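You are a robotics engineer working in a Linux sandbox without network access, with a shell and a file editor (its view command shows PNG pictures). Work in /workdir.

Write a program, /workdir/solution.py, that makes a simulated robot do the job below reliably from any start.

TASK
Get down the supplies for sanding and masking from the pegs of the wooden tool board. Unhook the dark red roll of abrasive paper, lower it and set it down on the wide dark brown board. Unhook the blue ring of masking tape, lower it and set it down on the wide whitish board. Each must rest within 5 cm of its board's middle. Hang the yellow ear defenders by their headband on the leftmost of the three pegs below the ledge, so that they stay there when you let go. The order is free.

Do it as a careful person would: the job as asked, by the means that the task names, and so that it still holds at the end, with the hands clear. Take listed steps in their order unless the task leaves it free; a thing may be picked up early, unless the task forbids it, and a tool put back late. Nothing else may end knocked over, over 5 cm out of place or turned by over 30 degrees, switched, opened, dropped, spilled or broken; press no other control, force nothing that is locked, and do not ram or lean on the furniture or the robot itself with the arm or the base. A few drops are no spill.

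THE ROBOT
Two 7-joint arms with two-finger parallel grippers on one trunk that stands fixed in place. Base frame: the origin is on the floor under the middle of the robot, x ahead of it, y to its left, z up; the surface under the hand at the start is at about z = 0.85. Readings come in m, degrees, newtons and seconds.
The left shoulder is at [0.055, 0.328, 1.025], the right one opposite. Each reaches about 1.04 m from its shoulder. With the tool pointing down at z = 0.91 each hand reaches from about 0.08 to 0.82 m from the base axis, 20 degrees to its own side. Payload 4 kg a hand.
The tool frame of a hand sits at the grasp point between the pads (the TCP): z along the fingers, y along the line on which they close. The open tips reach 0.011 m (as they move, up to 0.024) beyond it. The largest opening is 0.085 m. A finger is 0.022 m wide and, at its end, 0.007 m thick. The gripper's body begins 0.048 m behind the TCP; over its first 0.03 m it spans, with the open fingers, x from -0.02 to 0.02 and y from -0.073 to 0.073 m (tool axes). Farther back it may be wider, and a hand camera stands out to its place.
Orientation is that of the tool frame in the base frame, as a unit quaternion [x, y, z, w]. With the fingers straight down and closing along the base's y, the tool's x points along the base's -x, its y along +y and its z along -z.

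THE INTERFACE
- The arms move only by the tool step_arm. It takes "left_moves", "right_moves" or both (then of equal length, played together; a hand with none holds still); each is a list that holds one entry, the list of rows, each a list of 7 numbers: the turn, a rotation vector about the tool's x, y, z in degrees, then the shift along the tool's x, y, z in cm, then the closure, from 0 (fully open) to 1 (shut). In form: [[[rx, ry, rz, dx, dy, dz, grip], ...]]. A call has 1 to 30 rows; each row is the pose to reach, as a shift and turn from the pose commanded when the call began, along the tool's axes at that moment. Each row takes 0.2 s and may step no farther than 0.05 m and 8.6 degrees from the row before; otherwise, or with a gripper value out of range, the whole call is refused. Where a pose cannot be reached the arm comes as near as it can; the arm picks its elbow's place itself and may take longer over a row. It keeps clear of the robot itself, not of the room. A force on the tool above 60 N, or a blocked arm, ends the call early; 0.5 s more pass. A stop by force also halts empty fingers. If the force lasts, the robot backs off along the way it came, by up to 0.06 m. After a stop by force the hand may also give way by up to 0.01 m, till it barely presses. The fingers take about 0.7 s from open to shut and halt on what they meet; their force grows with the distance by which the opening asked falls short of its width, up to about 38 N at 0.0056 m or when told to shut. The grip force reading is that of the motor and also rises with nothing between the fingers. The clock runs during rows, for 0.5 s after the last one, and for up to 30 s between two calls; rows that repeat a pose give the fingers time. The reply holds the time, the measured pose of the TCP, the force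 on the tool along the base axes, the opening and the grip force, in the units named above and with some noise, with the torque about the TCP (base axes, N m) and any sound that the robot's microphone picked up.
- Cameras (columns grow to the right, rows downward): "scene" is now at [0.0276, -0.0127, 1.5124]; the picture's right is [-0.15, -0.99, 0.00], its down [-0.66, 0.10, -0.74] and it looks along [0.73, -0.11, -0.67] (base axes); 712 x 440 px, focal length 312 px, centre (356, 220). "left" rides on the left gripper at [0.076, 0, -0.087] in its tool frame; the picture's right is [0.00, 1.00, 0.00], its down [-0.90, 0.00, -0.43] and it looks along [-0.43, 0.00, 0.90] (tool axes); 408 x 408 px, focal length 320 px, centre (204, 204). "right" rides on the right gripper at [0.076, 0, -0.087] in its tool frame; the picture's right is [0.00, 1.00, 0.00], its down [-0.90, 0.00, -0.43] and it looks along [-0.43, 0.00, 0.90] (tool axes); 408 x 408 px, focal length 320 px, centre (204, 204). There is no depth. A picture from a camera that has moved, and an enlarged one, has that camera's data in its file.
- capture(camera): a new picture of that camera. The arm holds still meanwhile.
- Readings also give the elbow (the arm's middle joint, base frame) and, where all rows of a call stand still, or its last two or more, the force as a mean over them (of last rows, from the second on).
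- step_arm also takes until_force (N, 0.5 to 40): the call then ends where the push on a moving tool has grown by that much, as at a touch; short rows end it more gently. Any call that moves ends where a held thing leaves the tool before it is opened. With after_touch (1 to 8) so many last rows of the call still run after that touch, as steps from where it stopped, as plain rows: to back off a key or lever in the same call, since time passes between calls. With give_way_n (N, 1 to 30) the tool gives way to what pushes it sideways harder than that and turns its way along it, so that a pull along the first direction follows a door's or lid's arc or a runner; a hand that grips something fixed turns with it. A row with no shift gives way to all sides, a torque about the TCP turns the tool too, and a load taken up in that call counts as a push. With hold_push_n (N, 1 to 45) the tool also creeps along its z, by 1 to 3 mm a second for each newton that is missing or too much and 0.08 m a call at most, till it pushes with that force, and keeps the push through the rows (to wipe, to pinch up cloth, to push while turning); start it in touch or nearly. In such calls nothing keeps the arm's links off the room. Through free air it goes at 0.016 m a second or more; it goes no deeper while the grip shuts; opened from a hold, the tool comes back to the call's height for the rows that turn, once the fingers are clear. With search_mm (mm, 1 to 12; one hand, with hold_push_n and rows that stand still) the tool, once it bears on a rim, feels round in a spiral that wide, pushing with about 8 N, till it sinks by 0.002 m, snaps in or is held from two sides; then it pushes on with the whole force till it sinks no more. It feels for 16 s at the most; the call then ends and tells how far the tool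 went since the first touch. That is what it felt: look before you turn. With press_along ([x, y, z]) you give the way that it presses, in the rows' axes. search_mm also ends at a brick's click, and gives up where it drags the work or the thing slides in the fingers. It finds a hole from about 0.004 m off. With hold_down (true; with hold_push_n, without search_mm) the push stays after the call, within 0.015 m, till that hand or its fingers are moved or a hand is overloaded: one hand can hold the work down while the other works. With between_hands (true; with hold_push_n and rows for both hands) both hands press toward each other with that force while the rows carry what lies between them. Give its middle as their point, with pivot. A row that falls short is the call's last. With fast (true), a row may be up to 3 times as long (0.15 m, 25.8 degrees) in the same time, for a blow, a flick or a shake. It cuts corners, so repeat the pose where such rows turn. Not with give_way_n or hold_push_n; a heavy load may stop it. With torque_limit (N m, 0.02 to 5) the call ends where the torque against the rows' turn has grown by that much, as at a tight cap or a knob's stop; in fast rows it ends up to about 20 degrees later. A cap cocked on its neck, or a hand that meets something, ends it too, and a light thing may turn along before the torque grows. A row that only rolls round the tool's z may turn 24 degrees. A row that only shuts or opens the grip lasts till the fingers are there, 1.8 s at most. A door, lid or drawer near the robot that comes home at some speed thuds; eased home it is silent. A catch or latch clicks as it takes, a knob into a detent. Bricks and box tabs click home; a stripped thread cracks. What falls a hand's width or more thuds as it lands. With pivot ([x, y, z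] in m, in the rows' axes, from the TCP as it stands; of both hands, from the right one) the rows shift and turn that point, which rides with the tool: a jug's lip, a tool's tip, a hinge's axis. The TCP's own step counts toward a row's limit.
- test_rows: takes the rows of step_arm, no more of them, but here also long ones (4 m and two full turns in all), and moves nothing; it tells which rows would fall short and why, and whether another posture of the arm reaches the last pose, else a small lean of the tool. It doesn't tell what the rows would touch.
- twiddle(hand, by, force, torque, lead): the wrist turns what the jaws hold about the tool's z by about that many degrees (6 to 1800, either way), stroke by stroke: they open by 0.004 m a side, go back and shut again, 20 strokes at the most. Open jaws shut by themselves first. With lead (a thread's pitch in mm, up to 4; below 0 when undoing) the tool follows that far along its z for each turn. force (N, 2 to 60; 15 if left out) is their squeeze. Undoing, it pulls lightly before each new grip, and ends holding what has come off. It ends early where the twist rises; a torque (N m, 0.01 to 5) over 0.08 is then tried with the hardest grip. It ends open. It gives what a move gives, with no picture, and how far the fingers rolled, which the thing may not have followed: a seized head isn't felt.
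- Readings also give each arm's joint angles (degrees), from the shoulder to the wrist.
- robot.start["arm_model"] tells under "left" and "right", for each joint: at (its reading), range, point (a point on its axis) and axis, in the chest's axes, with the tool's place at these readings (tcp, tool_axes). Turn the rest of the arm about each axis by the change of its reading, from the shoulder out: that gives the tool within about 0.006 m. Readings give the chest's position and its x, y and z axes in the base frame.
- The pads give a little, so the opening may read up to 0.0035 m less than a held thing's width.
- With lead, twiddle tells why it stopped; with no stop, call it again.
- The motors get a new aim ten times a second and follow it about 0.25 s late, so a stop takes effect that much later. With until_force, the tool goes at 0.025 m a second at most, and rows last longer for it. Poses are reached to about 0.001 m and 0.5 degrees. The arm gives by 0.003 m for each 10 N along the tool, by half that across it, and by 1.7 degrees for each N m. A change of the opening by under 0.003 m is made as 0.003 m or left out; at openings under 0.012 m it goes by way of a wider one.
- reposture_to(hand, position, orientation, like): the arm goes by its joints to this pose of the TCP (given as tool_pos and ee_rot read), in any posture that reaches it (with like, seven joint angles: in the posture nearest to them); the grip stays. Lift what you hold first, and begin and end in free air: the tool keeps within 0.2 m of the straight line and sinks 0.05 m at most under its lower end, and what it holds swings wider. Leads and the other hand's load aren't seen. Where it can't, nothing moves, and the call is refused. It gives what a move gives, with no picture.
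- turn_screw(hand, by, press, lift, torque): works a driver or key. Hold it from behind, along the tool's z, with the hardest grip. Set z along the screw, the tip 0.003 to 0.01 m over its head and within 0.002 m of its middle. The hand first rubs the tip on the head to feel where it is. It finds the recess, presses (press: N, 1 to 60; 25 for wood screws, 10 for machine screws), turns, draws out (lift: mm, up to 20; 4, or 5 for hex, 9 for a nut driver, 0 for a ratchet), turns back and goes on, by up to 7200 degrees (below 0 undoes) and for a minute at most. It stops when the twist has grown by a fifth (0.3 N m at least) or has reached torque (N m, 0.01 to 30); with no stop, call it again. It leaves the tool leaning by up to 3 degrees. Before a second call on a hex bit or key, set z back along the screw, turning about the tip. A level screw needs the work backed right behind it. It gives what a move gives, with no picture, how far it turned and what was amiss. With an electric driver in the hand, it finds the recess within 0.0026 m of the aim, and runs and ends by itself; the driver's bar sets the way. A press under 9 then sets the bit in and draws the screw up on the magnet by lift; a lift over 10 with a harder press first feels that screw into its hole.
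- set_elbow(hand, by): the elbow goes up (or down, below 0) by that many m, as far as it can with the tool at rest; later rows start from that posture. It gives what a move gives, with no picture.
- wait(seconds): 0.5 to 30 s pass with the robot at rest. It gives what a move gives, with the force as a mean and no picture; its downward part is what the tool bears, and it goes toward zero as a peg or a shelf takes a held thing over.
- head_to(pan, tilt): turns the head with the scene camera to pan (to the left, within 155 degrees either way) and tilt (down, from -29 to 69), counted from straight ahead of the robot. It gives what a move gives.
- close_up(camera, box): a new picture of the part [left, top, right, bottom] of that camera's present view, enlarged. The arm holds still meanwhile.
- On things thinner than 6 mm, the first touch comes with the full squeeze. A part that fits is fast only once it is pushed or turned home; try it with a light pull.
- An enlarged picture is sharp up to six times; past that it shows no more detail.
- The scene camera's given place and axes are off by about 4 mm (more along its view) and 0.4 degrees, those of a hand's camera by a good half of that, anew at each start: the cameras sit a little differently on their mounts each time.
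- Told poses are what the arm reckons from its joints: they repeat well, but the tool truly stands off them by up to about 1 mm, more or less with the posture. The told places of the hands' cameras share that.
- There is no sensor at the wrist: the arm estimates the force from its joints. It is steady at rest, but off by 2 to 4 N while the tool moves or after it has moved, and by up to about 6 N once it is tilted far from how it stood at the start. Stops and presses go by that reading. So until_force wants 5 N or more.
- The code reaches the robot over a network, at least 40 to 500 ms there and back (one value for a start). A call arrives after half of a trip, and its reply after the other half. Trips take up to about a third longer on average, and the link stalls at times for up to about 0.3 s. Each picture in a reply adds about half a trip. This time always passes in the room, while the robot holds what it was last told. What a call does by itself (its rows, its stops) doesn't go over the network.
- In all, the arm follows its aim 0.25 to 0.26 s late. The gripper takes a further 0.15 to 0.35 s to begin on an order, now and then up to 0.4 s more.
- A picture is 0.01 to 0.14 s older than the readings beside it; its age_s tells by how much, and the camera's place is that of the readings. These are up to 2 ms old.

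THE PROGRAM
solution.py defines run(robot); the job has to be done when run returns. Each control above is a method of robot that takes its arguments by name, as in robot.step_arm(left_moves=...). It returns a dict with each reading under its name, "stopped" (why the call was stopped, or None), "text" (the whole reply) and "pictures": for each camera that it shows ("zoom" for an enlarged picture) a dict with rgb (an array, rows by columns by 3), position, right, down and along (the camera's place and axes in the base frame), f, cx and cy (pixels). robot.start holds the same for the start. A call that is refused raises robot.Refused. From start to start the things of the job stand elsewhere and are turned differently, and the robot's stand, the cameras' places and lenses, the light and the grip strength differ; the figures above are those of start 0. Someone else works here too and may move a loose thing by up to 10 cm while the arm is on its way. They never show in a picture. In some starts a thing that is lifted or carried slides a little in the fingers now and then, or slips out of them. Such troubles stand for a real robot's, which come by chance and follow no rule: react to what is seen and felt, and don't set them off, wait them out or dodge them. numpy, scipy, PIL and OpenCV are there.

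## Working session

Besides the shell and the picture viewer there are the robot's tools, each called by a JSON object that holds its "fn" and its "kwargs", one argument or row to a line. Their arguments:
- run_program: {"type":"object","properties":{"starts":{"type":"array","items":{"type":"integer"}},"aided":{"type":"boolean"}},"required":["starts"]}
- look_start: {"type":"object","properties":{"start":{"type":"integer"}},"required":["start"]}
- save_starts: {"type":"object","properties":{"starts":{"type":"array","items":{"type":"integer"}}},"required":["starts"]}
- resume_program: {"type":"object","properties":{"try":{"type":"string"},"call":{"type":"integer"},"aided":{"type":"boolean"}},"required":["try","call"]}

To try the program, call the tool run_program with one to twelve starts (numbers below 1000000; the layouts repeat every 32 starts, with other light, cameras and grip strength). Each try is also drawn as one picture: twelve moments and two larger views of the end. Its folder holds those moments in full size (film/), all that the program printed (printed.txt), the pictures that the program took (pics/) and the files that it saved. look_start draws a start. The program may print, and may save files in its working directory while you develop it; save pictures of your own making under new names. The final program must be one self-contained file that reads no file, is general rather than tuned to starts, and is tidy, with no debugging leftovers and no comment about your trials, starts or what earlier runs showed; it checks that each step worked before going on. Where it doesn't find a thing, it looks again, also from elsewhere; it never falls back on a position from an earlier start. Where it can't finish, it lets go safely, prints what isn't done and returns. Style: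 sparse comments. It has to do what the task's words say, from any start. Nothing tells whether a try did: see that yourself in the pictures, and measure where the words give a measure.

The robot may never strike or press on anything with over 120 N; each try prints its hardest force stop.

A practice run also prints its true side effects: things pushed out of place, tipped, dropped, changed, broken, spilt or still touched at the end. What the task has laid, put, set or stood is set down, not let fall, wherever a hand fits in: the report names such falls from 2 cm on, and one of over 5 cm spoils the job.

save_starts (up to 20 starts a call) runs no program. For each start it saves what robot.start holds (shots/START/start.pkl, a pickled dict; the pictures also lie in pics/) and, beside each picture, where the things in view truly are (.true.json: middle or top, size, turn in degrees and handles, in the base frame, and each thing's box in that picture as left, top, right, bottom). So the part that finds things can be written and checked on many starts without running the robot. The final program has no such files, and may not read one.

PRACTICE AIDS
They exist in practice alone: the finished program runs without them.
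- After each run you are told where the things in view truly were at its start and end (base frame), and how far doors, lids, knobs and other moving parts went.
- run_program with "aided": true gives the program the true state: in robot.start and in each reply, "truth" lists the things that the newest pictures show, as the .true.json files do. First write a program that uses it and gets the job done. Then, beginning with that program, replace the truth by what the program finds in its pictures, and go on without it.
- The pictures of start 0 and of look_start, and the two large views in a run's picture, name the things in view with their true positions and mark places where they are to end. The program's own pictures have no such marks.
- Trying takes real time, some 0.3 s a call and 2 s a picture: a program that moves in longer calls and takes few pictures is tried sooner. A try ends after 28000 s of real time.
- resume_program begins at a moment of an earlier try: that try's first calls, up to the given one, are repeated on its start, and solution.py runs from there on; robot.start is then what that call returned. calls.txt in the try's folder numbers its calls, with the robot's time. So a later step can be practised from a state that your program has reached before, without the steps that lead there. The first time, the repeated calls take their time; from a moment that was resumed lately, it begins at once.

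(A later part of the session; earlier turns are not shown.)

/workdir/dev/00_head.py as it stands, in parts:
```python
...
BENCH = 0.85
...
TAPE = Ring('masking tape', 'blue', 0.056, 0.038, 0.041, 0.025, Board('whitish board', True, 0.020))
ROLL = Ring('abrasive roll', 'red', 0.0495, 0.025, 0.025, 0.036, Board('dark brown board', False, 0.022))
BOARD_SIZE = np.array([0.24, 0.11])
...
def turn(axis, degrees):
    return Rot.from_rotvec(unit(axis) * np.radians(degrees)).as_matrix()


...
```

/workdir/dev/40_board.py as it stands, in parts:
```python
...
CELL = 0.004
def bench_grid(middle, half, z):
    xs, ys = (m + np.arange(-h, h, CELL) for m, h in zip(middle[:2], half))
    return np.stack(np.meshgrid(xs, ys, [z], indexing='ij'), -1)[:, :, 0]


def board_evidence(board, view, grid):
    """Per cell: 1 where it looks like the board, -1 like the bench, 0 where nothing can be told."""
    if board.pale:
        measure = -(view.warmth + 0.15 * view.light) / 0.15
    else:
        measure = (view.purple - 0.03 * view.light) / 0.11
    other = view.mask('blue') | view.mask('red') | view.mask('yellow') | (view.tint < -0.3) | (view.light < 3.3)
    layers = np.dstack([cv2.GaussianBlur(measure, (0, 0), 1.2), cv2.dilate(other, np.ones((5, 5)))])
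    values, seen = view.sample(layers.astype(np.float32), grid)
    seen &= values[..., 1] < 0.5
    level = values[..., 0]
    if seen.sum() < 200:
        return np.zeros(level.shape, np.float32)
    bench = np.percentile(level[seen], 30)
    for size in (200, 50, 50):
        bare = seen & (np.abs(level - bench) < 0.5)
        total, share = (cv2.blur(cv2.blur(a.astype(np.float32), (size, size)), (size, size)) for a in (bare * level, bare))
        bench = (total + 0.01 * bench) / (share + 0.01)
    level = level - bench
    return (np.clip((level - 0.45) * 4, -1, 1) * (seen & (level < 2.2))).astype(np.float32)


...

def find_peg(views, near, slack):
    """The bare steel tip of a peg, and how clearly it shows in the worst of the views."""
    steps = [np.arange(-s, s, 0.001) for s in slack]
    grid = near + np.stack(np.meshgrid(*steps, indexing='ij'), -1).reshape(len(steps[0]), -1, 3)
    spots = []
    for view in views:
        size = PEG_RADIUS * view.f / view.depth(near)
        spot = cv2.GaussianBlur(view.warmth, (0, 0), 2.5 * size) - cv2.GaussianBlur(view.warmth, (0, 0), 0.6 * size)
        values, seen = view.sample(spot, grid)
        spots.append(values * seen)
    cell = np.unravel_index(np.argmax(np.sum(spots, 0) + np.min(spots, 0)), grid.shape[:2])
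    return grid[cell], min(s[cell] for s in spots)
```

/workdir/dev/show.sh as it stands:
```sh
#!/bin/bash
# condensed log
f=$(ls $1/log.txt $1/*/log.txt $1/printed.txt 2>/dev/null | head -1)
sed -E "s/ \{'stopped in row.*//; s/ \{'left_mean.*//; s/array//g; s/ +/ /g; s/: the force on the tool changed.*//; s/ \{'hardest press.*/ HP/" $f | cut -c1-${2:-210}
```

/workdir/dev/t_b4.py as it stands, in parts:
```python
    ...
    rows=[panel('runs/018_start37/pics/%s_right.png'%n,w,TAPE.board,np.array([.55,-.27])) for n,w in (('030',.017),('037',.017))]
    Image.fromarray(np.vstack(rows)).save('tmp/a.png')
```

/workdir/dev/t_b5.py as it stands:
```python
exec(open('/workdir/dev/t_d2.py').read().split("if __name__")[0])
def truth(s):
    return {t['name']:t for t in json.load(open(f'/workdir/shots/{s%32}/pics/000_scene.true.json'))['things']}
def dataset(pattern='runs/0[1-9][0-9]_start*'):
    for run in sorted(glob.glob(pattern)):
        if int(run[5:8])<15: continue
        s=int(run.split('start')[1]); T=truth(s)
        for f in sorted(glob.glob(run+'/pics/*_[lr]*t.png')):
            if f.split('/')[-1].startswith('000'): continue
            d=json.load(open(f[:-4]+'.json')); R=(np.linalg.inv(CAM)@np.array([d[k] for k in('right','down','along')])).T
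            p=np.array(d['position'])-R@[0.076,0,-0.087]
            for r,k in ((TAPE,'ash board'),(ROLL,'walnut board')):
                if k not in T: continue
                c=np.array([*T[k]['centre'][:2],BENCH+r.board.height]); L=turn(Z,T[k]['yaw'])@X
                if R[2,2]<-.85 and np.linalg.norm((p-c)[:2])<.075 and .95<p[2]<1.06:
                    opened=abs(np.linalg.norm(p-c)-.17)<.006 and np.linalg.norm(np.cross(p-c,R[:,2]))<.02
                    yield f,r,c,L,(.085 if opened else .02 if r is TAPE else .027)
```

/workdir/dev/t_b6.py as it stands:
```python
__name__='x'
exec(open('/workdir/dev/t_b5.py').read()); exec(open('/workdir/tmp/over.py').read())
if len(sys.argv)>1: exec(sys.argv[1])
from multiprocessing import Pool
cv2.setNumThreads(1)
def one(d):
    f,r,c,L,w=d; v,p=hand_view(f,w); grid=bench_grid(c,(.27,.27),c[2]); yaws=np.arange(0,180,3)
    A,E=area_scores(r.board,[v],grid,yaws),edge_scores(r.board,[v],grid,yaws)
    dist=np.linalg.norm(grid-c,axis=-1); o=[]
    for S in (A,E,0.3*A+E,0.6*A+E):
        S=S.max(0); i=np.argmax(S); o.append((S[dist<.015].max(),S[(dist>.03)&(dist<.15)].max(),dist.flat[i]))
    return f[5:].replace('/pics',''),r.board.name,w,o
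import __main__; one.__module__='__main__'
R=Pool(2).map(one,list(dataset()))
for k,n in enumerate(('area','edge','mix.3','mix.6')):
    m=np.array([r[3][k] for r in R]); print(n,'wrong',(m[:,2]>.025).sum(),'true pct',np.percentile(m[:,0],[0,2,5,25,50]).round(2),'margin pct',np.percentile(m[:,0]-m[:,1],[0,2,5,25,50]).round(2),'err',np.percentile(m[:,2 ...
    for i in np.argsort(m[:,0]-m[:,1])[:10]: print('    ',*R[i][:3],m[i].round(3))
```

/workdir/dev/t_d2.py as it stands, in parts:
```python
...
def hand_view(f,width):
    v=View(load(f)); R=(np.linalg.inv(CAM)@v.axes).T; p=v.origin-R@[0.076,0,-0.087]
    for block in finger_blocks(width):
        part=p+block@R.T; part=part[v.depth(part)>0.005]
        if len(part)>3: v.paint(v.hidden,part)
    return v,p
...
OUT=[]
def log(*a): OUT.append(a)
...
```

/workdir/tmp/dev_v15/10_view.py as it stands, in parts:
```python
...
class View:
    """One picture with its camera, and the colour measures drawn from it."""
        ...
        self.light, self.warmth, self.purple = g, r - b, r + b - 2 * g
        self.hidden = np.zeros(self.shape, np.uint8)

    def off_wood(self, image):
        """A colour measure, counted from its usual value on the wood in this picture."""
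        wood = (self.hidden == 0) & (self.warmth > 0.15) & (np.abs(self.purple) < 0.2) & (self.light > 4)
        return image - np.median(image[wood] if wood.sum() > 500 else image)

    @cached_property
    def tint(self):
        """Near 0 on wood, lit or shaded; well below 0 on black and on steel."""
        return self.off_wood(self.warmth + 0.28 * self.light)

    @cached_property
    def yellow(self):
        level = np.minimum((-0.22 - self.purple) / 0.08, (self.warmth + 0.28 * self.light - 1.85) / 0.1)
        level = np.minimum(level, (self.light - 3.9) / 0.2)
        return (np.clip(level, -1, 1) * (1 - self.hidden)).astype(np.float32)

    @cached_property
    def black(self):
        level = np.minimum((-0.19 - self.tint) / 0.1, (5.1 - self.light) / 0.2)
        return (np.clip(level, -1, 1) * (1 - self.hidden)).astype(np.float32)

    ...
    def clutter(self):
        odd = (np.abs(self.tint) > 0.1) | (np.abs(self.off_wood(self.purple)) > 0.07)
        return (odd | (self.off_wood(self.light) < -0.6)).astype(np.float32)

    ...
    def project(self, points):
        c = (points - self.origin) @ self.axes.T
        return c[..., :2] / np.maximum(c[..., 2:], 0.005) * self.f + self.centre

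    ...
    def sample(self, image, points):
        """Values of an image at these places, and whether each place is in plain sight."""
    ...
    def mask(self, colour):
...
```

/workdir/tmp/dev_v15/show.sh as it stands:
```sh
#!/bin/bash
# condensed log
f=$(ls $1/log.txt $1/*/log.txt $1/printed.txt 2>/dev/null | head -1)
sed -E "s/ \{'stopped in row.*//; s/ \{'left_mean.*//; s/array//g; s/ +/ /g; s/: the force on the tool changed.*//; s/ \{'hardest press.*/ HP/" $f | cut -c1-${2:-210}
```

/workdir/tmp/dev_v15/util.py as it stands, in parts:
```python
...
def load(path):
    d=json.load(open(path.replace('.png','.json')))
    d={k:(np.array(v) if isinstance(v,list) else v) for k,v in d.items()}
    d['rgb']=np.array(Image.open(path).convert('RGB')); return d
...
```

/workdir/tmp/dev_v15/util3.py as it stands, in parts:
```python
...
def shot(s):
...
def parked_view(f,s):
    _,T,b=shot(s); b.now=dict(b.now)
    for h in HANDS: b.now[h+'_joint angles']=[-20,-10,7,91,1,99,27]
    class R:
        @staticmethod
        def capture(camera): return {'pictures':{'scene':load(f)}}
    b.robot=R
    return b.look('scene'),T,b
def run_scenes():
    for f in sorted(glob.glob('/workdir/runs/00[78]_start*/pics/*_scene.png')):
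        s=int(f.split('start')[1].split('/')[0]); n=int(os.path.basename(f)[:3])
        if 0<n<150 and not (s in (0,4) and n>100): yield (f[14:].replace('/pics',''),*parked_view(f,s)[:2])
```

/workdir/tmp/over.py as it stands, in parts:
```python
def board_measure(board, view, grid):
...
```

```bash
cd /workdir; sed -i "/^__name__='x'/d; /^import __main__/d" dev/t_b6.py; time python3 dev/t_b6.py
```

```text
area wrong 10 true pct [-0.03  0.25  0.31  0.58  0.72] margin pct [-0.27 -0.15  0.02  0.22  0.32] err [0.003 0.006]
     018_start34/084_right.png dark brown board 0.027 [0.323 0.598 0.051]
     018_start34/073_right.png dark brown board 0.027 [0.294 0.562 0.051]
     017_start33/036_left.png whitish board 0.02 [-0.029  0.222  0.068]
     018_start34/066_right.png dark brown board 0.027 [0.383 0.615 0.046]
     018_start34/158_right.png dark brown board 0.027 [0.228 0.431 0.042]
     018_start37/037_right.png whitish board 0.02 [0.439 0.588 0.047]
     018_start34/177_right.png dark brown board 0.085 [0.401 0.545 0.111]
     018_start37/047_right.png whitish board 0.02 [0.471 0.606 0.051]
     018_start37/030_right.png whitish board 0.02 [0.465 0.581 0.083]
     017_start45/304_left.png whitish board 0.02 [0.26  0.272 0.082]
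edge wrong 12 true pct [0.01 0.13 0.17 0.42 0.56] margin pct [-0.17 -0.04  0.01  0.13  0.23] err [0.003 0.008]
     017_start33/036_left.png whitish board 0.02 [0.009 0.175 0.072]
     017_start45/239_left.png whitish board 0.02 [0.171 0.232 0.147]
     017_start45/202_left.png whitish board 0.02 [0.056 0.111 0.159]
     017_start45/229_left.png whitish board 0.02 [0.08  0.133 0.147]
     017_start45/197_left.png whitish board 0.02 [0.139 0.184 0.151]
     017_start45/226_left.png whitish board 0.02 [0.14  0.182 0.151]
     017_start45/277_left.png whitish board 0.02 [0.134 0.172 0.062]
     017_start45/242_left.png whitish board 0.02 [0.072 0.107 0.163]
     017_start45/199_left.png whitish board 0.02 [0.173 0.202 0.159]
     017_start45/304_left.png whitish board 0.02 [0.076 0.093 0.245]
mix.3 wrong 2 true pct [-0.02  0.19  0.26  0.59  0.77] margin pct [-0.24  0.02  0.05  0.22  0.37] err [0.003 0.006]
     017_start33/036_left.png whitish board 0.02 [-0.024  0.217  0.072]
     017_start45/277_left.png whitish board 0.02 [0.209 0.216 0.063]
     018_start34/158_right.png dark brown board 0.027 [0.296 0.303 0.024]
     017_start45/304_left.png whitish board 0.02 [0.141 0.141 0.003]
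     017_start45/272_left.png whitish board 0.02 [0.351 0.344 0.019]
     017_start45/239_left.png whitish board 0.02 [0.286 0.265 0.01 ]
     018_start37/075_right.png whitish board 0.02 [0.24  0.216 0.003]
     017_start45/274_left.png whitish board 0.02 [0.438 0.412 0.006]
     017_start45/226_left.png whitish board 0.02 [0.259 0.216 0.003]
     017_start45/197_left.png whitish board 0.02 [0.262 0.219 0.003]
mix.6 wrong 2 true pct [-0.05  0.26  0.4   0.77  0.97] margin pct [-0.32  0.03  0.08  0.29  0.48] err [0.003 0.006]
     017_start33/036_left.png whitish board 0.02 [-0.054  0.263  0.066]
     018_start34/158_right.png dark brown board 0.027 [0.294 0.429 0.042]
     017_start45/304_left.png whitish board 0.02 [0.218 0.214 0.006]
     017_start45/277_left.png whitish board 0.02 [0.289 0.281 0.003]
     017_start45/272_left.png whitish board 0.02 [0.472 0.461 0.023]
     018_start37/075_right.png whitish board 0.02 [0.323 0.297 0.003]
     018_start34/073_right.png dark brown board 0.027 [0.607 0.569 0.006]
     017_start45/274_left.png whitish board 0.02 [0.576 0.537 0.006]
     017_start45/226_left.png whitish board 0.02 [0.395 0.323 0.003]
     017_start45/202_left.png whitish board 0.02 [0.214 0.142 0.003]
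real	1m1.933s
user	2m0.985s
sys	0m1.057s
```

```bash
cd /workdir; cat > tmp/p.py <<'E'
exec(open('/workdir/dev/t_b5.py').read()); exec(open('/workdir/tmp/over.py').read())
from PIL import Image
D=list(dataset()); rows=[]
for key in sys.argv[1:]:
    f,r,c,L,w=[d for d in D if key in d[0].replace('/pics','')][0]
    v,p=hand_view(f,w); grid=bench_grid(c,(.2,.2),c[2]); lv,seen=board_measure(r.board,v,grid); ev=board_evidence(r.board,v,grid)
    im=v.rgb.copy(); cor=np.array([c+L*a*.12+np.cross(Z,L)*b*.055 for a,b in((1,1),(1,-1),(-1,-1),(-1,1))]); cv2.polylines(im,[v.project(cor).astype(np.int32)],True,(0,255,0),1)
    lv=np.clip((lv-np.percentile(lv[seen],30)+1)/3,0,1)*255*seen
    rows.append(np.hstack([im]+[cv2.resize(np.ascontiguousarray(a[::-1,::-1]).astype(np.uint8),(408,408),interpolation=0) for a in (np.dstack([lv]*3),np.dstack([ev*127+128]*3))]))
Image.fromarray(np.vstack(rows)).save('tmp/a.png')
E
python3 tmp/p.py 017_start33/036 017_start45/277 017_start45/202 018_start37/075
```

```text
(no output)
```

View /workdir/tmp/a.png

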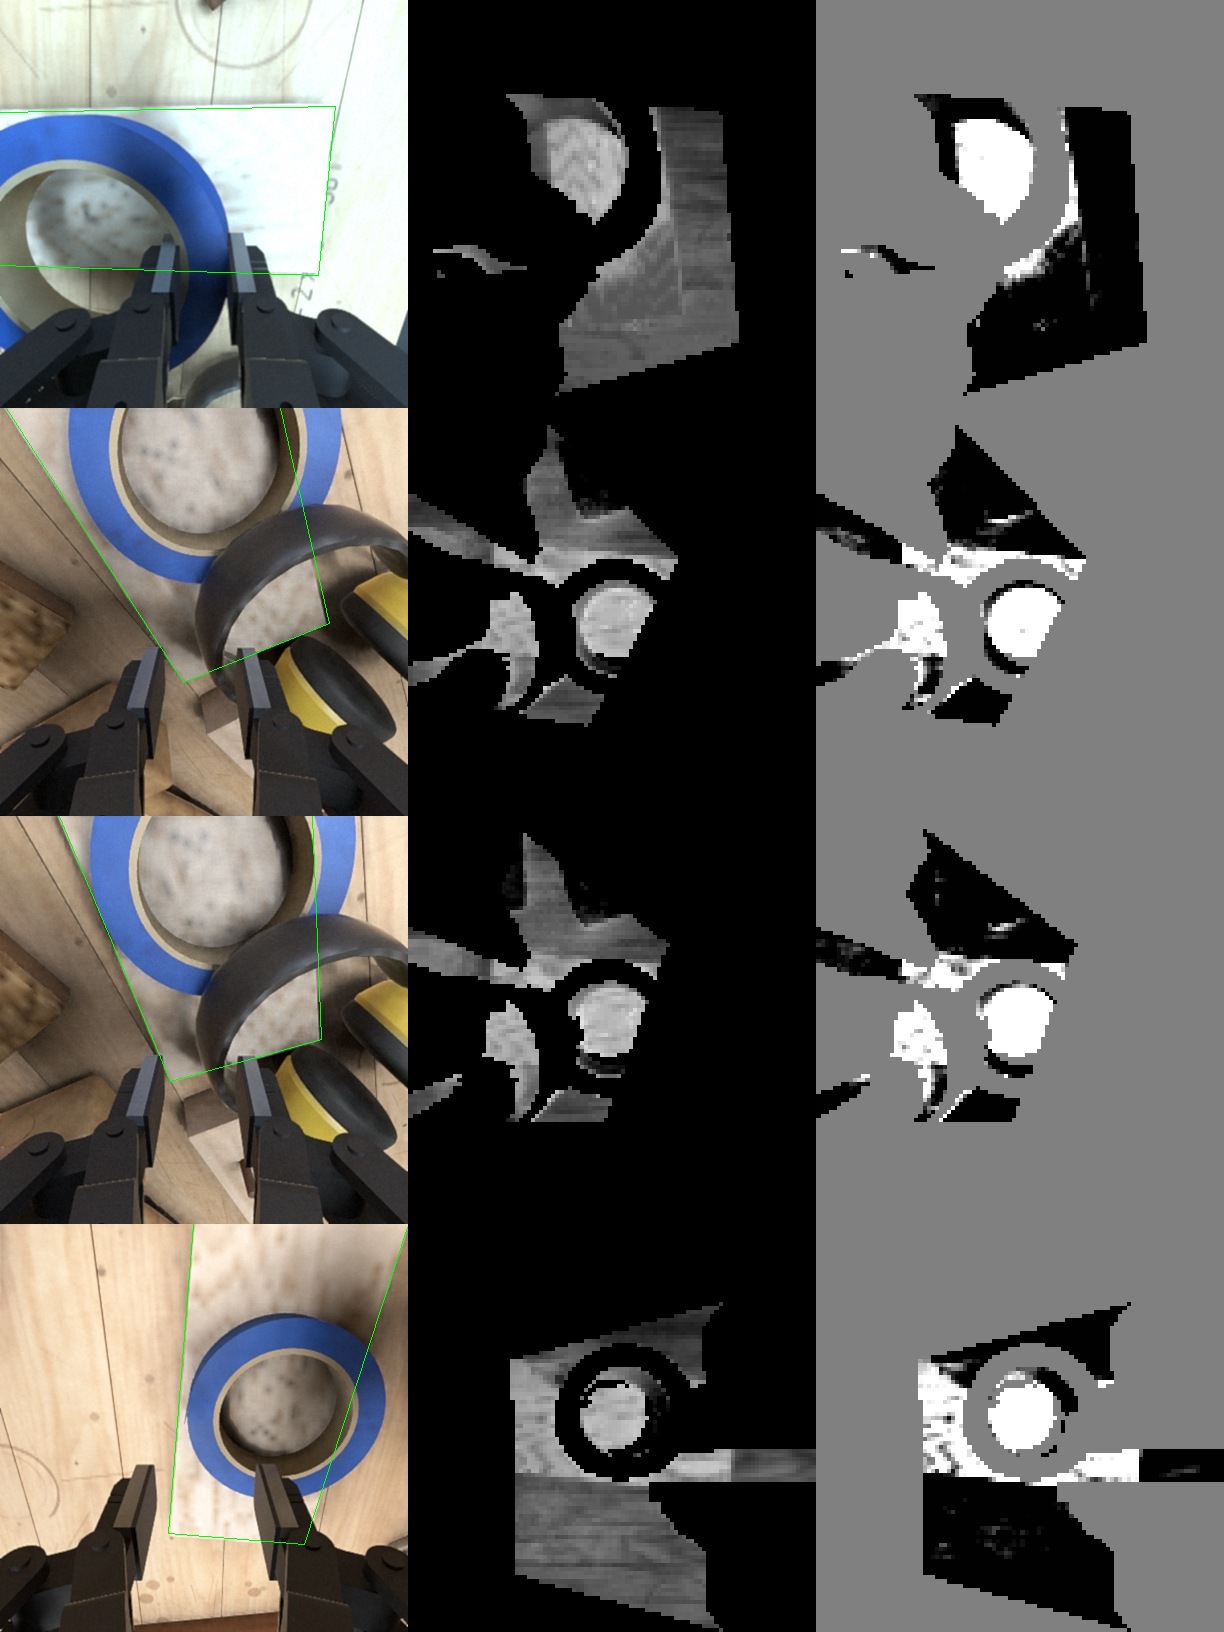

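```bash
cd /workdir; cat >> dev/t_b5.py <<'E'
def tracking_views():
    for d in dataset():
        if d[4]==.085 or View(load(d[0])).mask(d[1].colour)[255:300,195:213].mean()>.5 and View(load(d[0])).mask(d[1].colour)[:,:40].sum()>1500: yield d
E
cat > tmp/over.py <<'E'
def glare(view):
    rgb=cv2.GaussianBlur(view.rgb.astype(np.float32),(0,0),1.2)
    top=np.maximum(np.percentile(rgb,99.5,axis=(0,1)),225)
    return (rgb>top*GL).any(-1)
def board_signs(board, view, grid):
    if board.pale:
        measure = -(view.warmth + 0.15 * view.light) / 0.15
    else:
        measure = (view.purple - 0.03 * view.light) / 0.11
    gl=glare(view)
    other = view.mask('blue') | view.mask('red') | view.mask('yellow') | (view.tint < -0.3) & ~gl | (view.light < 3.3)
    layers = np.dstack([cv2.GaussianBlur(measure, (0, 0), 1.2), cv2.dilate(other, np.ones((5, 5))), gl])
    values, seen = view.sample(layers.astype(np.float32), grid)
    seen &= values[..., 1] < 0.5
    level = values[..., 0]
    clear = cv2.erode(seen.astype(np.uint8), np.ones((5, 5)))
    k = np.outer([1, 1, 0, -1, -1], [1, 1, 1]) / 6
    steps=np.dstack([cv2.filter2D(level, -1, k) * clear, cv2.filter2D(level, -1, k.T) * clear])
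    bright=seen&(values[...,2]>.5)
    seen=seen&~bright
    if seen.sum() < 200:
        return np.zeros(level.shape, np.float32), steps, clear
    bench = np.percentile(level[seen], 30)
    for size in (200, 50, 50):
        bare = seen & (np.abs(level - bench) < 0.5)
        total, share = (cv2.blur(cv2.blur(a.astype(np.float32), (size, size)), (size, size)) for a in (bare * level, bare))
        bench = (total + 0.01 * bench) / (share + 0.01)
    level = level - bench
    area=(np.clip((level - 0.45) * 4, -1, 1) * (seen & (level < 2.2))).astype(np.float32)
    if not board.pale: area[bright]=-1
    return area, steps, clear

def all_scores(board, views, grid, yaws):
    S = [board_signs(board, v, grid) for v in views]
    cells = bench_grid(np.zeros(2), (0.16, 0.16), 0)
    evidence=sum(s[0] for s in S)
    like, unlike = np.minimum(evidence, 3 * evidence), np.minimum(-0.7 * evidence, -1.4 * evidence)
    E=[];A=[]
    for yaw in yaws:
        axes = turn(Z, yaw)[:2, :2]
        local = cells[..., :2] @ axes
        score = 0
        for k, side in product((0, 1), (1, -1)):
            edge = np.maximum(1 - np.abs(side * local[..., k] - BOARD_SIZE[k] / 2) / CELL, 0) * (np.abs(local[..., 1 - k]) < BOARD_SIZE[1 - k] / 2)
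            step = sum(np.clip((side * s @ axes[:, k] - P0) * P1, -P2, 1) * clear for _,s, clear in S)
            score = score + cv2.filter2D(step.astype(np.float32), -1, edge * CELL / (2 * BOARD_SIZE.sum()) * (WK if k==0 else 1), borderType=cv2.BORDER_CONSTANT)
        E.append(score)
        beyond = (np.abs(local) - BOARD_SIZE / 2).max(-1)
        A.append(sum(cv2.filter2D(image, -1, part * CELL ** 2 / BOARD_SIZE.prod(), borderType=cv2.BORDER_CONSTANT)
                    for image, part in ((like, beyond < 0), (unlike, (beyond > 0.004) & (beyond < 0.024)))))
    return np.array(A),np.array(E)
P0,P1,P2,WK,GL=0.15,5,1,1.5,0.96
E
cat > dev/t_b6.py <<'E'
exec(open('/workdir/dev/t_b5.py').read()); exec(open('/workdir/tmp/over.py').read())
MODE=sys.argv[1]
if len(sys.argv)>2: exec(sys.argv[2])
from multiprocessing import Pool
cv2.setNumThreads(1)
def one(d):
    f,r,c,L,w=d
    if MODE=='hand':
        v,p=hand_view(f,w); grid=bench_grid(c,(.27,.27),c[2]); yaws=np.arange(0,180,3); far=(.03,.15); f=f[5:].replace('/pics','')
    else:
        v=shot(f)[0]; grid=bench_grid(np.array([.48,0]),(.33,.9),c[2]); yaws=np.degrees(np.arctan2(L[1],L[0]))+1.5+np.arange(0,180,9); far=(.04,9)
    A,E=all_scores(r.board,[v],grid,yaws)
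    dist=np.linalg.norm(grid-c,axis=-1); o=[]
    for S in (A,E,0.3*A+E,0.6*A+E):
        S=S.max(0); i=np.argmax(S); o.append((S[dist<.02].max(),S[(dist>far[0])&(dist<far[1])].max(),dist.flat[i],S[dist>.14].max()))
    return f,r.board.name,w,o
def scenes():
    for s in SHOTS:
        T=truth(s)
        for r,k in ((TAPE,'ash board'),(ROLL,'walnut board')):
            if k in T: yield s,r,np.array([*T[k]['centre'][:2],BENCH+r.board.height]),turn(Z,T[k]['yaw'])@X,0
R=Pool(2).map(one,list(tracking_views() if MODE=='hand' else scenes())); print(len(R))
for k,n in enumerate(('area','edge','mix.3','mix.6')):
    m=np.array([r[3][k] for r in R]); print(n,'wrong',(m[:,2]>.025).sum(),'true pct',np.percentile(m[:,0],[0,2,5,25,50]).round(2),'margin pct',np.percentile(m[:,0]-m[:,1],[0,2,5,25,50]).round(2),'err',np.percentile(m[:,2],[50,90]).round(3),'far false',np.percentile(m[:,3],[50,95,100]).round(2))
    for i in np.argsort(m[:,0]-m[:,1])[:6]: print('    ',*R[i][:3],m[i].round(3))
E
time python3 dev/t_b6.py hand; time python3 dev/t_b6.py scene
```

```text
159
area wrong 8 true pct [-0.1   0.08  0.25  0.55  0.71] margin pct [-0.42 -0.13  0.02  0.18  0.32] err [0.003 0.006] far false [0.15 0.22 0.47]
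     015_start19/066_right.png dark brown board 0.027 [-0.102  0.321  0.078  0.157]
     018_start34/066_right.png dark brown board 0.027 [0.07  0.331 0.069 0.165]
     018_start34/084_right.png dark brown board 0.027 [0.041 0.194 0.062 0.114]
     018_start34/070_right.png dark brown board 0.027 [0.143 0.277 0.069 0.147]
     017_start33/036_left.png whitish board 0.02 [0.203 0.326 0.038 0.065]
     018_start34/073_right.png dark brown board 0.027 [0.073 0.182 0.056 0.113]
edge wrong 3 true pct [0.05 0.33 0.37 0.53 0.67] margin pct [-0.15  0.01  0.07  0.16  0.3 ] err [0.003 0.006] far false [0.17 0.27 0.32]
     017_start33/036_left.png whitish board 0.02 [0.052 0.204 0.061 0.06 ]
     017_start45/038_left.png whitish board 0.02 [0.161 0.18  0.066 0.116]
     018_start51/070_right.png dark brown board 0.027 [0.27  0.285 0.089 0.066]
     017_start44/056_left.png whitish board 0.02 [0.328 0.327 0.003 0.133]
     018_start34/068_right.png dark brown board 0.027 [0.405 0.363 0.01  0.164]
     015_start15/067_right.png dark brown board 0.027 [0.393 0.331 0.006 0.111]
mix.3 wrong 1 true pct [0.09 0.42 0.49 0.69 0.87] margin pct [-0.16  0.06  0.14  0.25  0.44] err [0.003 0.006] far false [0.13 0.27 0.37]
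     017_start33/036_left.png whitish board 0.02 [0.087 0.244 0.061 0.044]
     018_start51/070_right.png dark brown board 0.027 [0.337 0.298 0.003 0.083]
     017_start45/038_left.png whitish board 0.02 [0.218 0.177 0.003 0.091]
     018_start34/068_right.png dark brown board 0.027 [0.468 0.417 0.008 0.127]
     015_start15/067_right.png dark brown board 0.027 [0.541 0.437 0.006 0.046]
     017_start44/056_left.png whitish board 0.02 [0.411 0.303 0.003 0.109]
mix.6 wrong 1 true pct [0.12 0.42 0.56 0.85 1.08] margin pct [-0.16  0.09  0.19  0.32  0.55] err [0.003 0.006] far false [0.14 0.31 0.51]
     017_start33/036_left.png whitish board 0.02 [0.122 0.284 0.061 0.04 ]
     017_start45/038_left.png whitish board 0.02 [0.286 0.24  0.003 0.099]
     018_start34/068_right.png dark brown board 0.027 [0.539 0.478 0.008 0.093]
     018_start51/070_right.png dark brown board 0.027 [0.404 0.311 0.003 0.124]
     015_start19/066_right.png dark brown board 0.027 [0.415 0.311 0.006 0.144]
     015_start15/067_right.png dark brown board 0.027 [0.707 0.543 0.006 0.075]
160
area wrong 2 true pct [0.   0.3  0.65 1.2  1.3 ] margin pct [-0.2   0.06  0.22  0.56  0.68] err [0.007 0.012] far false [0.21 0.32 0.43]
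     100 dark brown board 0 [0.    0.204 0.92  0.204]
     82 dark brown board 0 [0.201 0.247 0.754 0.247]
     8 dark brown board 0 [0.257 0.227 0.001 0.227]
     114 dark brown board 0 [0.251 0.216 0.005 0.216]
     72 dark brown board 0 [0.486 0.328 0.004 0.228]
     96 dark brown board 0 [0.535 0.363 0.005 0.199]
edge wrong 5 true pct [0.   0.3  0.44 1.01 1.09] margin pct [-0.31 -0.04  0.12  0.34  0.52] err [0.007 0.014] far false [0.37 0.77 0.84]
     100 dark brown board 0 [0.    0.313 0.433 0.313]
     82 dark brown board 0 [0.185 0.345 0.459 0.345]
     8 dark brown board 0 [0.203 0.301 0.751 0.301]
     114 dark brown board 0 [0.291 0.33  0.786 0.33 ]
     100 whitish board 0 [0.73  0.752 0.321 0.752]
     0 dark brown board 0 [0.347 0.254 0.006 0.254]
mix.3 wrong 3 true pct [0.   0.39 0.65 1.33 1.47] margin pct [-0.29  0.04  0.29  0.87  1.01] err [0.007 0.013] far false [0.37 0.55 0.61]
     100 dark brown board 0 [0.    0.291 0.807 0.291]
     82 dark brown board 0 [0.24  0.367 0.743 0.367]
     8 dark brown board 0 [0.279 0.365 0.766 0.365]
     114 dark brown board 0 [0.356 0.345 0.009 0.345]
     72 dark brown board 0 [0.569 0.408 0.004 0.382]
     40 dark brown board 0 [0.592 0.417 0.004 0.197]
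mix.6 wrong 3 true pct [0.   0.48 0.85 1.68 1.86] margin pct [-0.29  0.07  0.38  1.12  1.32] err [0.007 0.013] far false [0.35 0.5  0.55]
     100 dark brown board 0 [0.    0.292 0.807 0.292]
     82 dark brown board 0 [0.296 0.439 0.743 0.439]
     8 dark brown board 0 [0.355 0.433 0.766 0.433]
     114 dark brown board 0 [0.424 0.388 0.009 0.388]
     72 dark brown board 0 [0.715 0.506 0.004 0.444]
     40 dark brown board 0 [0.75  0.517 0.004 0.144]
real	0m41.261s
user	1m17.809s
sys	0m1.177s

real	0m40.670s
user	1m18.154s
sys	0m0.986s
```

```bash
cd /workdir; rm -rf tmp/dev_v18; cp -r dev tmp/dev_v18; python3 - <<'E'
import re
p='/workdir/dev/40_board.py'; s=open(p).read()
a=s.index('def board_evidence'); b=s.index('def find_peg')
s=s[:a]+'''def board_signs(board, view, grid):
    """Per cell: 1 where it looks like the board and -1 like the bench; and the change of that look along x and y."""
    if board.pale:
        measure = -(view.warmth + 0.15 * view.light) / 0.15
    else:
        measure = (view.purple - 0.03 * view.light) / 0.11
    other = view.mask('blue') | view.mask('red') | view.mask('yellow') | (view.light < 3.3)
    other |= (view.tint < -0.3) & ~view.glare
    layers = np.dstack([cv2.GaussianBlur(measure, (0, 0), 1.2), cv2.dilate(other, np.ones((5, 5))), view.glare])
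    values, seen = view.sample(layers.astype(np.float32), grid)
    level, seen, glare = values[..., 0], seen & (values[..., 1] < 0.5), values[..., 2] > 0.5
    across = np.outer([-1, -1, 0, 1, 1], [1, 1, 1]) / 6
    slope = np.dstack([cv2.filter2D(level, -1, kernel) for kernel in (across, across.T)])
    slope[cv2.erode(seen.astype(np.uint8), np.ones((5, 5))) == 0] = np.nan
    area = (seen & glare) * np.float32(0 if board.pale else -1)
    seen &= ~glare
    if seen.sum() > 200:
        bench = np.percentile(level[seen], 30)
        for size in ((200, 200), (50, 50), (50, 50)):
            bare = (seen & (np.abs(level - bench) < 0.5)).astype(np.float32)
            total, share = (cv2.blur(cv2.blur(image, size), size) for image in (bare * level, bare))
            bench = (total + 0.01 * bench) / (share + 0.01)
        area += np.clip((level - bench - 0.45) * 4, -1, 1) * (seen & (level - bench < 2.2))
    return area, slope


def find_board(board, views, before=None):
    """The middle of the board's top and its long way, or None. With 'before' it follows a board seen earlier."""
    middle, half = (before[0], (0.27, 0.27)) if before else (np.array([0.48, 0]), (0.33, 0.9))
    grid = bench_grid(middle, half, BENCH + board.height)
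    areas, slopes = zip(*(board_signs(board, view, grid) for view in views))
    area = sum(areas)
    like, unlike = np.minimum(area, 3 * area), np.minimum(-0.7 * area, -1.4 * area)
    cells = bench_grid(np.zeros(2), (0.16, 0.16), 0)
    best = None
    for yaw in range(0, 180, 3):
        axes = turn(Z, yaw)
        along = cells @ axes[:, :2]
        beyond = np.abs(along) - BOARD_SIZE / 2
        border = (beyond.max(-1) > 0.004) & (beyond.max(-1) < 0.024)
        terms = [(like, (beyond.max(-1) < 0) * 0.05), (unlike, border * 0.05)]
        for k, side in product((0, 1), (1, -1)):
            drop = np.nansum(np.clip((np.array(slopes) @ axes[:2, k] * -side - 0.15) * 5, -1, 1), 0)
            edge = np.maximum(1 - np.abs(beyond[..., k]) / CELL, 0) * (beyond[..., 1 - k] < 0)
            terms.append((drop, edge * (along[..., k] * side > 0) * (1.5, 1)[k]))
        score = sum(cv2.filter2D(image.astype(np.float32), -1, weight, borderType=cv2.BORDER_CONSTANT)
                    for image, weight in terms) * CELL / (2 * BOARD_SIZE.sum())
        if before:
            score = score - 0.6 * np.linalg.norm(grid - before[0], axis=-1) + 0.05 * abs(axes[:, 0] @ before[1])
        cell = np.unravel_index(np.argmax(score), score.shape)
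        if best is None or score[cell] > best[0]:
            best = score[cell], grid[cell], axes[:, 0]
    log('board', board.name, best)  #D
    return best[1:] if best[0] > (0.4 if before else 0.75) else None


'''+s[b:]
open(p,'w').write(s)
p='/workdir/dev/10_view.py'; s=open(p).read()
s=s.replace('''    @cached_property
    def clutter''','''    @cached_property
    def glare(self):
        """Where a colour channel is at the end of its range."""
        rgb = cv2.GaussianBlur(self.rgb.astype(np.float32), (0, 0), 1.2)
        return (rgb > 0.96 * np.maximum(np.percentile(rgb, 99.5, axis=(0, 1)), 225)).any(-1)

    @cached_property
    def clutter''')
s=s.replace("return (odd | (self.off_wood(self.light) < -0.6)).astype(np.float32)","return (odd & ~self.glare | (self.off_wood(self.light) < -0.6)).astype(np.float32)")
open(p,'w').write(s)
E
python3 -c "
c=0.004; print('area weight equiv', 0.05*c/0.7/(c*c/(0.24*0.11)))"
cat > dev/t_b7.py <<'E'
exec(open('/workdir/dev/t_b5.py').read())
from multiprocessing import Pool
cv2.setNumThreads(1)
def hand(d):
    f,r,c,L,w=d; v,p=hand_view(f,w); o=[]
    for off in ([0,0,0],[.07,.07,0]):
        find_board(r.board,[v],(c+off,L)); b=OUT[-1][2]; o+=[b[0],np.linalg.norm(b[1]-c)]
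    return f[5:].replace('/pics',''),r.board.name,w,o
def scene(s):
    T=truth(s); v=shot(s)[0]; R=[]
    for r,k in ((TAPE,'ash board'),(ROLL,'walnut board')):
        t=time.process_time(); find_board(r.board,[v]); b=OUT[-1][2]; R.append((s,k,round(time.process_time()-t,1),[b[0],np.linalg.norm(b[1][:2]-T[k]['centre'][:2])]))
    return R
for R in (Pool(2).map(hand,list(tracking_views())),sum(Pool(2).map(scene,SHOTS),[])):
    m=np.array([r[3] for r in R]); print(len(R),np.percentile(m,[0,5,50,95,100],axis=0).round(3))
    for i in sorted(set(np.argsort(m[:,0])[:8])|set(np.nonzero((m[:,1::2]>.02).any(1))[0])): print('   ',*R[i][:3],m[i].round(3))
E
time python3 dev/t_b7.py
```

```text
area weight equiv 0.4714285714285715
159 [[0.255 0.003 0.246 0.   ]
 [0.591 0.003 0.516 0.   ]
 [1.037 0.003 0.983 0.004]
 [1.423 0.006 1.363 0.006]
 [1.46  0.053 1.394 0.063]]
    015_start19/066_right.png dark brown board 0.027 [0.487 0.006 0.451 0.006]
    017_start33/036_left.png whitish board 0.02 [0.255 0.053 0.319 0.063]
    017_start44/056_left.png whitish board 0.02 [0.506 0.003 0.447 0.   ]
    017_start45/038_left.png whitish board 0.02 [0.304 0.003 0.246 0.   ]
    018_start34/068_right.png dark brown board 0.027 [0.554 0.008 0.516 0.009]
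    018_start34/073_right.png dark brown board 0.027 [0.485 0.006 0.418 0.004]
    018_start34/084_right.png dark brown board 0.027 [0.557 0.006 0.501 0.008]
    018_start51/070_right.png dark brown board 0.027 [0.423 0.003 0.355 0.004]
160 [[0.3   0.001]
 [0.765 0.002]
 [1.721 0.007]
 [1.806 0.017]
 [1.82  0.811]]
    0 walnut board 1.4 [0.713 0.006]
    4 walnut board 1.4 [1.526 0.02 ]
    8 walnut board 1.4 [0.409 0.766]
    40 walnut board 1.4 [0.705 0.004]
    72 walnut board 1.4 [0.684 0.004]
    81 walnut board 1.4 [1.561 0.022]
    82 walnut board 1.4 [0.402 0.739]
    96 walnut board 1.4 [0.712 0.009]
    100 walnut board 1.4 [0.3   0.811]
    114 walnut board 1.5 [0.459 0.008]
real	3m19.999s
user	6m31.865s
sys	0m1.619s
```

```bash
cd /workdir; cat > dev/t_b8.py <<'E'
exec(open('/workdir/dev/t_b5.py').read())
from multiprocessing import Pool
cv2.setNumThreads(1)
def scene(f):
    s=int(f.split('start')[1].split('/')[0]); v,T,_=parked_view(f,s%32); R=[]
    for r,k in ((TAPE,'ash board'),(ROLL,'walnut board')):
        find_board(r.board,[v]); b=OUT[-1][2]; R.append((f[5:].replace('/pics',''),k,'',[b[0],np.linalg.norm(b[1][:2]-T[k]['centre'][:2])]))
    return R
F=[]
for run in sorted(glob.glob('runs/01[5-8]_start*')):
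    fs=sorted(glob.glob(run+'/pics/*_scene.png')); F+=[fs[1],fs[-1]]
R=sum(Pool(2).map(scene,F),[])
m=np.array([r[3] for r in R]); print(len(R),np.percentile(m,[0,5,50,95,100],axis=0).round(3))
for i in sorted(set(np.argsort(m[:,0])[:12])|set(np.nonzero((m[:,1::2]>.02).any(1))[0])): print('   ',*R[i][:3],m[i].round(3))
E
time python3 dev/t_b8.py
```

```text
136 [[0.67  0.001]
 [1.105 0.002]
 [1.401 0.006]
 [1.784 0.016]
 [1.81  0.02 ]]
    015_start10/184_scene.png ash board  [1.039 0.004]
    015_start14/122_scene.png ash board  [1.099 0.012]
    015_start18/198_scene.png ash board  [1.107 0.009]
    015_start19/130_scene.png ash board  [1.11  0.013]
    015_start4/122_scene.png ash board  [1.108 0.017]
    015_start6/125_scene.png ash board  [0.997 0.002]
    016_start10/122_scene.png ash board  [1.044 0.004]
    016_start18/134_scene.png ash board  [1.112 0.009]
    016_start9/121_scene.png ash board  [1.108 0.009]
    017_start36/177_scene.png ash board  [1.05  0.002]
    017_start45/315_scene.png ash board  [0.67  0.007]
    018_start37/185_scene.png ash board  [0.957 0.002]
real	1m41.976s
user	3m11.367s
sys	0m0.515s
```

```bash
cd /workdir; dev/show.sh runs/018_start37 200 | sed -n '150,168p'; echo; dev/show.sh runs/018_start45 220 | grep -n -E "INJECT|TROUBLE|defenders|plan|track" | cut -c1-220 | head -50; ls runs/018_start45/pics | grep png | tail -42 | tr '\n' ' '
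```

```text
refit 3 [63.2 63.4 63.3] [0.84, 0.85, 0.86] [([ 0.3427, -0.1264, 0.876 ]), ([ 0.3427, -0.1263, 0.877 ]), ([ 0.3428, -0.1263, 0.8771])]
track [ 0.3427 -0.1264 0.876 ] [ 0.4905 0.8522 -0.1822] [0.0909 0.1579 0.9833] [0.91, 0.88, 0.84]
play right 2 [ 0.3958 -0.1012 0.9184] at [ 0.3967 -0.1013 0.9182] F [1.3, -0.7, 1.7] w 0.03 t 236.4 
play right 9 [ 0.3925 -0.1069 0.883 ] at [ 0.392 -0.107 0.8826] F [2.1, -0.7, 1.7] w 0.03 t 238.9 
grip right 0 0.0103 31.2 [1.6, 0.8, 1.5] None
play right 12 [ 0.4719 -0.107 1.0129] at [ 0.4721 -0.106 1.0135] F [1.0, -1.3, -2.1] w 0.0103 t 243.8 
held [-0.0025 -0.0514 0.0045] 0.02 [ 2.581 -11.0087 -0.9762] 0.88
aim (-9.737138851242445, 0, 0, 0.026, 0.0337, 0.3)
play right 15 [ 0.6671 -0.0086 1.1025] at [ 0.6668 -0.0085 1.1024] F [-1.1, -0.2, -3.9] w 0.0103 t 248.1 
INJECT drop at [ 0.6668 -0.0085 1.1024]
play right 1 [ 0.6689 -0.0086 1.1046] at [ 0.6686 -0.0084 1.1049] F [-0.4, -0.9, -1.5] w 0.0 t 253.6 
TROUBLE at t 253.6 ear defenders onto the leftmost peg it slipped out of the fingers
grip right 0.085 0.0852 0.2 [-0.5, -1.8, -1.1] None
go right [ 0.27 -0.4455 1.18 ] q [-29. -10. 0. 91. -0. 99. 29.] got [-27. -10. 1. 91. 0. 99. 29.] t 263.1 None
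refit 1 [217.6 223.1 224.6] [0.9, 0.9, 0.88] [([0.9196, 0.0812, 0.876 ]), ([0.9166, 0.0822, 0.8785]), ([0.9013, 0.0793, 0.8887])]
defenders [0.9196 0.0812 0.876 ] [ 0.9574 -0.2239 -0.1822] [ 0.1774 -0.0415 0.9833] 0.9 [71.6009 74.4314] 217.63331803074647
TROUBLE at t 263.1 ear defenders onto the leftmost peg it is out of reach
refit 1 [216.6 219.7 221.2] [0.89, 0.89, 0.88] [([0.9162, 0.0826, 0.876 ]), ([0.9165, 0.0833, 0.8784]), ([0.8994, 0.0807, 0.8902])]
defenders [0.9162 0.0826 0.876 ] [ 0.9601 -0.2121 -0.1822] [ 0.1779 -0.0393 0.9833] 0.89 [70.2294 76.1023] 216.56100137228282

9:plan 0.59 left [-0.2304 -0.9726 0.0299] [ 0.9645 -0.2323 -0.1251]
44:plan 0.6 right [ 0.1959 -0.9805 -0.0148] [ 0.9777 0.1965 -0.0738]
75:defenders [0.3132 0.1723 0.876 ] [ 0.026 -0.9829 -0.1822] [ 0.0048 -0.1822 0.9833] 0.9 [61.605 66.3883] 189.59824600576812
76:plan 1.27 left [-0.6227 -0.7699 -0.1396] [-0.0048 0.1822 -0.9833]
84:track [0.3078 0.1771 0.876 ] [ 0.027 -0.9829 -0.1822] [ 0.005 -0.1822 0.9833] [0.95]
88:track [0.3078 0.177 0.876 ] [ 0.0111 -0.9832 -0.1822] [ 0.0021 -0.1822 0.9833] [0.94, 0.34]
90:track [0.2752 0.2146 0.876 ] [ 0.0601 -0.9814 -0.1822] [ 0.0111 -0.1819 0.9833] [0.97]
92:plan 1.99 left [-0.5955 -0.7911 -0.1396] [-0.0111 0.1819 -0.9833]
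95:track [0.275 0.2153 0.876 ] [ 0.0661 -0.981 -0.1822] [ 0.0123 -0.1818 0.9833] [0.97, 0.96]
99:track [0.2753 0.215 0.876 ] [ 0.0683 -0.9809 -0.1822] [ 0.0127 -0.1818 0.9833] [0.97, 0.95, 0.99]
102:track [0.2749 0.2148 0.876 ] [ 0.0618 -0.9813 -0.1822] [ 0.0115 -0.1819 0.9833] [0.97, 0.95, 0.99, 0.99]
110:INJECT drop at [0.3578 0.1385 1.0117]
112:TROUBLE at t 194.8 ear defenders onto the leftmost peg it slipped out of the fingers
116:defenders [0.8162 0.9675 0.876 ] [ 0.6471 -0.7403 -0.1822] [ 0.1199 -0.1372 0.9833] 1.0 [68.6676 0. ] 0.0
118:defenders [0.2703 0.1154 0.876 ] [-0.6999 -0.6906 -0.1822] [-0.1297 -0.128 0.9833] 0.28 [-28.6481 0.6392] -143.2404560531759
120:defenders [0.2832 0.1121 0.9174] [ 0.319 -0.8894 -0.3275] [ 0.6759 -0.0287 0.7364] 0.99 [44.3087 1.3268] 6.634186587249581
122:defenders [0.2768 0.1146 0.876 ] [-0.6897 -0.7008 -0.1822] [-0.1278 -0.1299 0.9833] 0.29 [-28.0083 -2.453 ] -140.0413987319732
125:defenders [0.1807 0.2734 0.9159] [-0.1818 0.9813 -0.0639] [-0.0025 0.0646 0.9979] 0.69 [78.4229 24.5585] 122.79231296881031
126:plan 14.6 left [ 0.4928 0.8684 -0.0549] [-0.2952 0.1075 -0.9494]
134:track [0.1135 0.28 0.9339] [-0.658 0.1947 -0.7274] [-0.5382 0.5542 0.6351] [0.98]
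135:TROUBLE at t 243.8 ear defenders onto the leftmost peg it is out of reach
138:defenders [0.8157 0.9657 0.876 ] [ 0.5882 -0.7879 -0.1822] [ 0.109 -0.146 0.9833] 1.0 [69.2324 0. ] 0.0
140:defenders [0.2713 0.1151 0.876 ] [-0.7077 -0.6826 -0.1822] [-0.1312 -0.1265 0.9833] 0.28 [-28.4213 0.2672] -142.10633167268946
142:defenders [ 0.8558 -0.0608 0.9094] [0.2027 0.9747 0.0939] [ 0.3398 -0.1599 0.9268] 0.22 [ 25.305 -45.114] -225.570183575778
144:defenders [0.2701 0.1133 0.876 ] [-0.7068 -0.6835 -0.1822] [-0.131 -0.1267 0.9833] 0.31 [-25.6653 -3.8632] -128.32638074300036
147:defenders [0.1733 0.2724 0.9079] [-0.158 0.9855 -0.0615] [0.0183 0.0652 0.9977] 0.67 [81.456 23.1611] 115.80544690325581
148:plan 14.6 left [ 0.7181 0.6934 -0.0585] [-0.2552 0.1842 -0.9492]
156:track [0.1555 0.3066 0.939 ] [-0.3401 0.4599 -0.8202] [-0.4193 0.7065 0.5701] [0.07]
158:defenders [0.1893 0.2935 1.0609] [0.244 0.412 0.8779] [-0.9613 -0.0166 0.2749] 0.99 [51.3927 -0.1113] -0.5567445464237936
159:TROUBLE at t 299.4 ear defenders onto the leftmost peg it is no longer where it was
162:defenders [0.7379 0.9012 0.8973] [ 0.5606 -0.7643 -0.3188] [ 0.2407 -0.2179 0.9458] 1.0 [69.4768 0. ] 0.0
164:defenders [0.2694 0.1162 0.876 ] [-0.7062 -0.6841 -0.1822] [-0.1309 -0.1268 0.9833] 0.28 [-28.4466 0.6236] -142.23308177073957
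166:defenders [0.2797 0.1106 0.9287] [ 0.4298 -0.7584 -0.49 ] [ 0.699 -0.0641 0.7122] 0.96 [42.2188 0.1506] 0.7528069214765349
168:defenders [0.2736 0.1138 0.876 ] [-0.7049 -0.6855 -0.1822] [-0.1306 -0.1271 0.9833] 0.3 [-26.0816 -3.9894] -130.40786590348011
171:defenders [0.1729 0.2687 0.9055] [-0.1569 0.9875 -0.0139] [-0.0226 0.0105 0.9997] 0.7 [76.3659 23.4119] 117.0593837394096
172:plan 15.3 left [0.7188 0.6952 0.009 ] [-0.2164 0.236 -0.9473]
180:track [0.1475 0.3003 0.9352] [-0.3513 0.5004 -0.7913] [-0.4765 0.6319 0.6112] [0.04]
182:defenders [0.1609 0.2686 1.0375] [-0.5447 0.6641 0.5121] [-0.3901 -0.7412 0.5462] 0.97 [50.8129 6.3194] 31.597163391528923
183:TROUBLE at t 355.9 ear defenders onto the leftmost peg it is no longer where it was
186:defenders [0.8271 0.9737 0.876 ] [ 0.5465 -0.8174 -0.1822] [ 0.1013 -0.1515 0.9833] 1.0 [68.6611 0. ] 0.0
188:defenders [0.2695 0.1146 0.876 ] [-0.7247 -0.6645 -0.1822] [-0.1343 -0.1232 0.9833] 0.28 [-27.8923 -0.3408] -139.46147945210683
190:defenders [0.2333 0.1143 0.8971] [-0.2755 -0.9603 -0.0448] [ 0.2313 -0.1114 0.9665] 0.87 [ 7.4467 -0.0922] -0.4609111899462781
192:defenders [0.2753 0.1129 0.876 ] [-0.6802 -0.71 -0.1822] [-0.1261 -0.1316 0.9833] 0.3 [-27.1028 -2.4857] -135.5141013122294
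195:defenders [0.1837 0.2734 0.9163] [-0.325 0.8745 -0.3601] [0.0414 0.3935 0.9184] 0.6 [82.8994 13.5879] 67.93968272713414
196:plan 13.58 left [ 0.3583 0.8522 -0.3813] [-0.3579 -0.2518 -0.8992]
204:track [0.19 0.3489 0.9386] [ 0.0001 0.1335 -0.991 ] [-0.0937 0.9867 0.1329] [0.1]
206:defenders [0.1739 0.1793 0.9339] [-0.9953 0.0966 0.0083] [-0.0315 -0.4034 0.9145] 0.53 [44.2284 1.7805] 8.902515030200053
207:TROUBLE at t 411.0 ear defenders onto the leftmost peg it is no longer where it was
210:defenders [0.8229 0.9729 0.876 ] [ 0.655 -0.7333 -0.1822] [ 0.1214 -0.1359 0.9833] 1.0 [68.2622 0. ] 0.0
212:defenders [0.2708 0.1151 0.876 ] [-0.6936 -0.6969 -0.1822] [-0.1285 -0.1292 0.9833] 0.27 [-29.5734 1.2486] -147.86684092362717
167_scene.png 168_zoom.png 170_scene.png 172_scene.png 174_scene.png 176_left.png 179_left.png 181_left.png 185_left.png 190_scene.png 191_zoom.png 193_scene.png 195_scene.png 197_scene.png 199_left.png 202_left.png 204_left.png 208_left.png 212_scene.png 213_zoom.png 215_scene.png 217_scene.png 219_scene.png 221_left.png 224_left.png 226_left.png 230_left.png 234_scene.png 235_zoom.png 237_scene.png 239_scene.png 241_scene.png 243_left.png 246_left.png 248_left.png 252_left.png 254_left.png 257_left.png 259_left.png 264_scene.png 265_zoom.png 266_zoom.png 
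```

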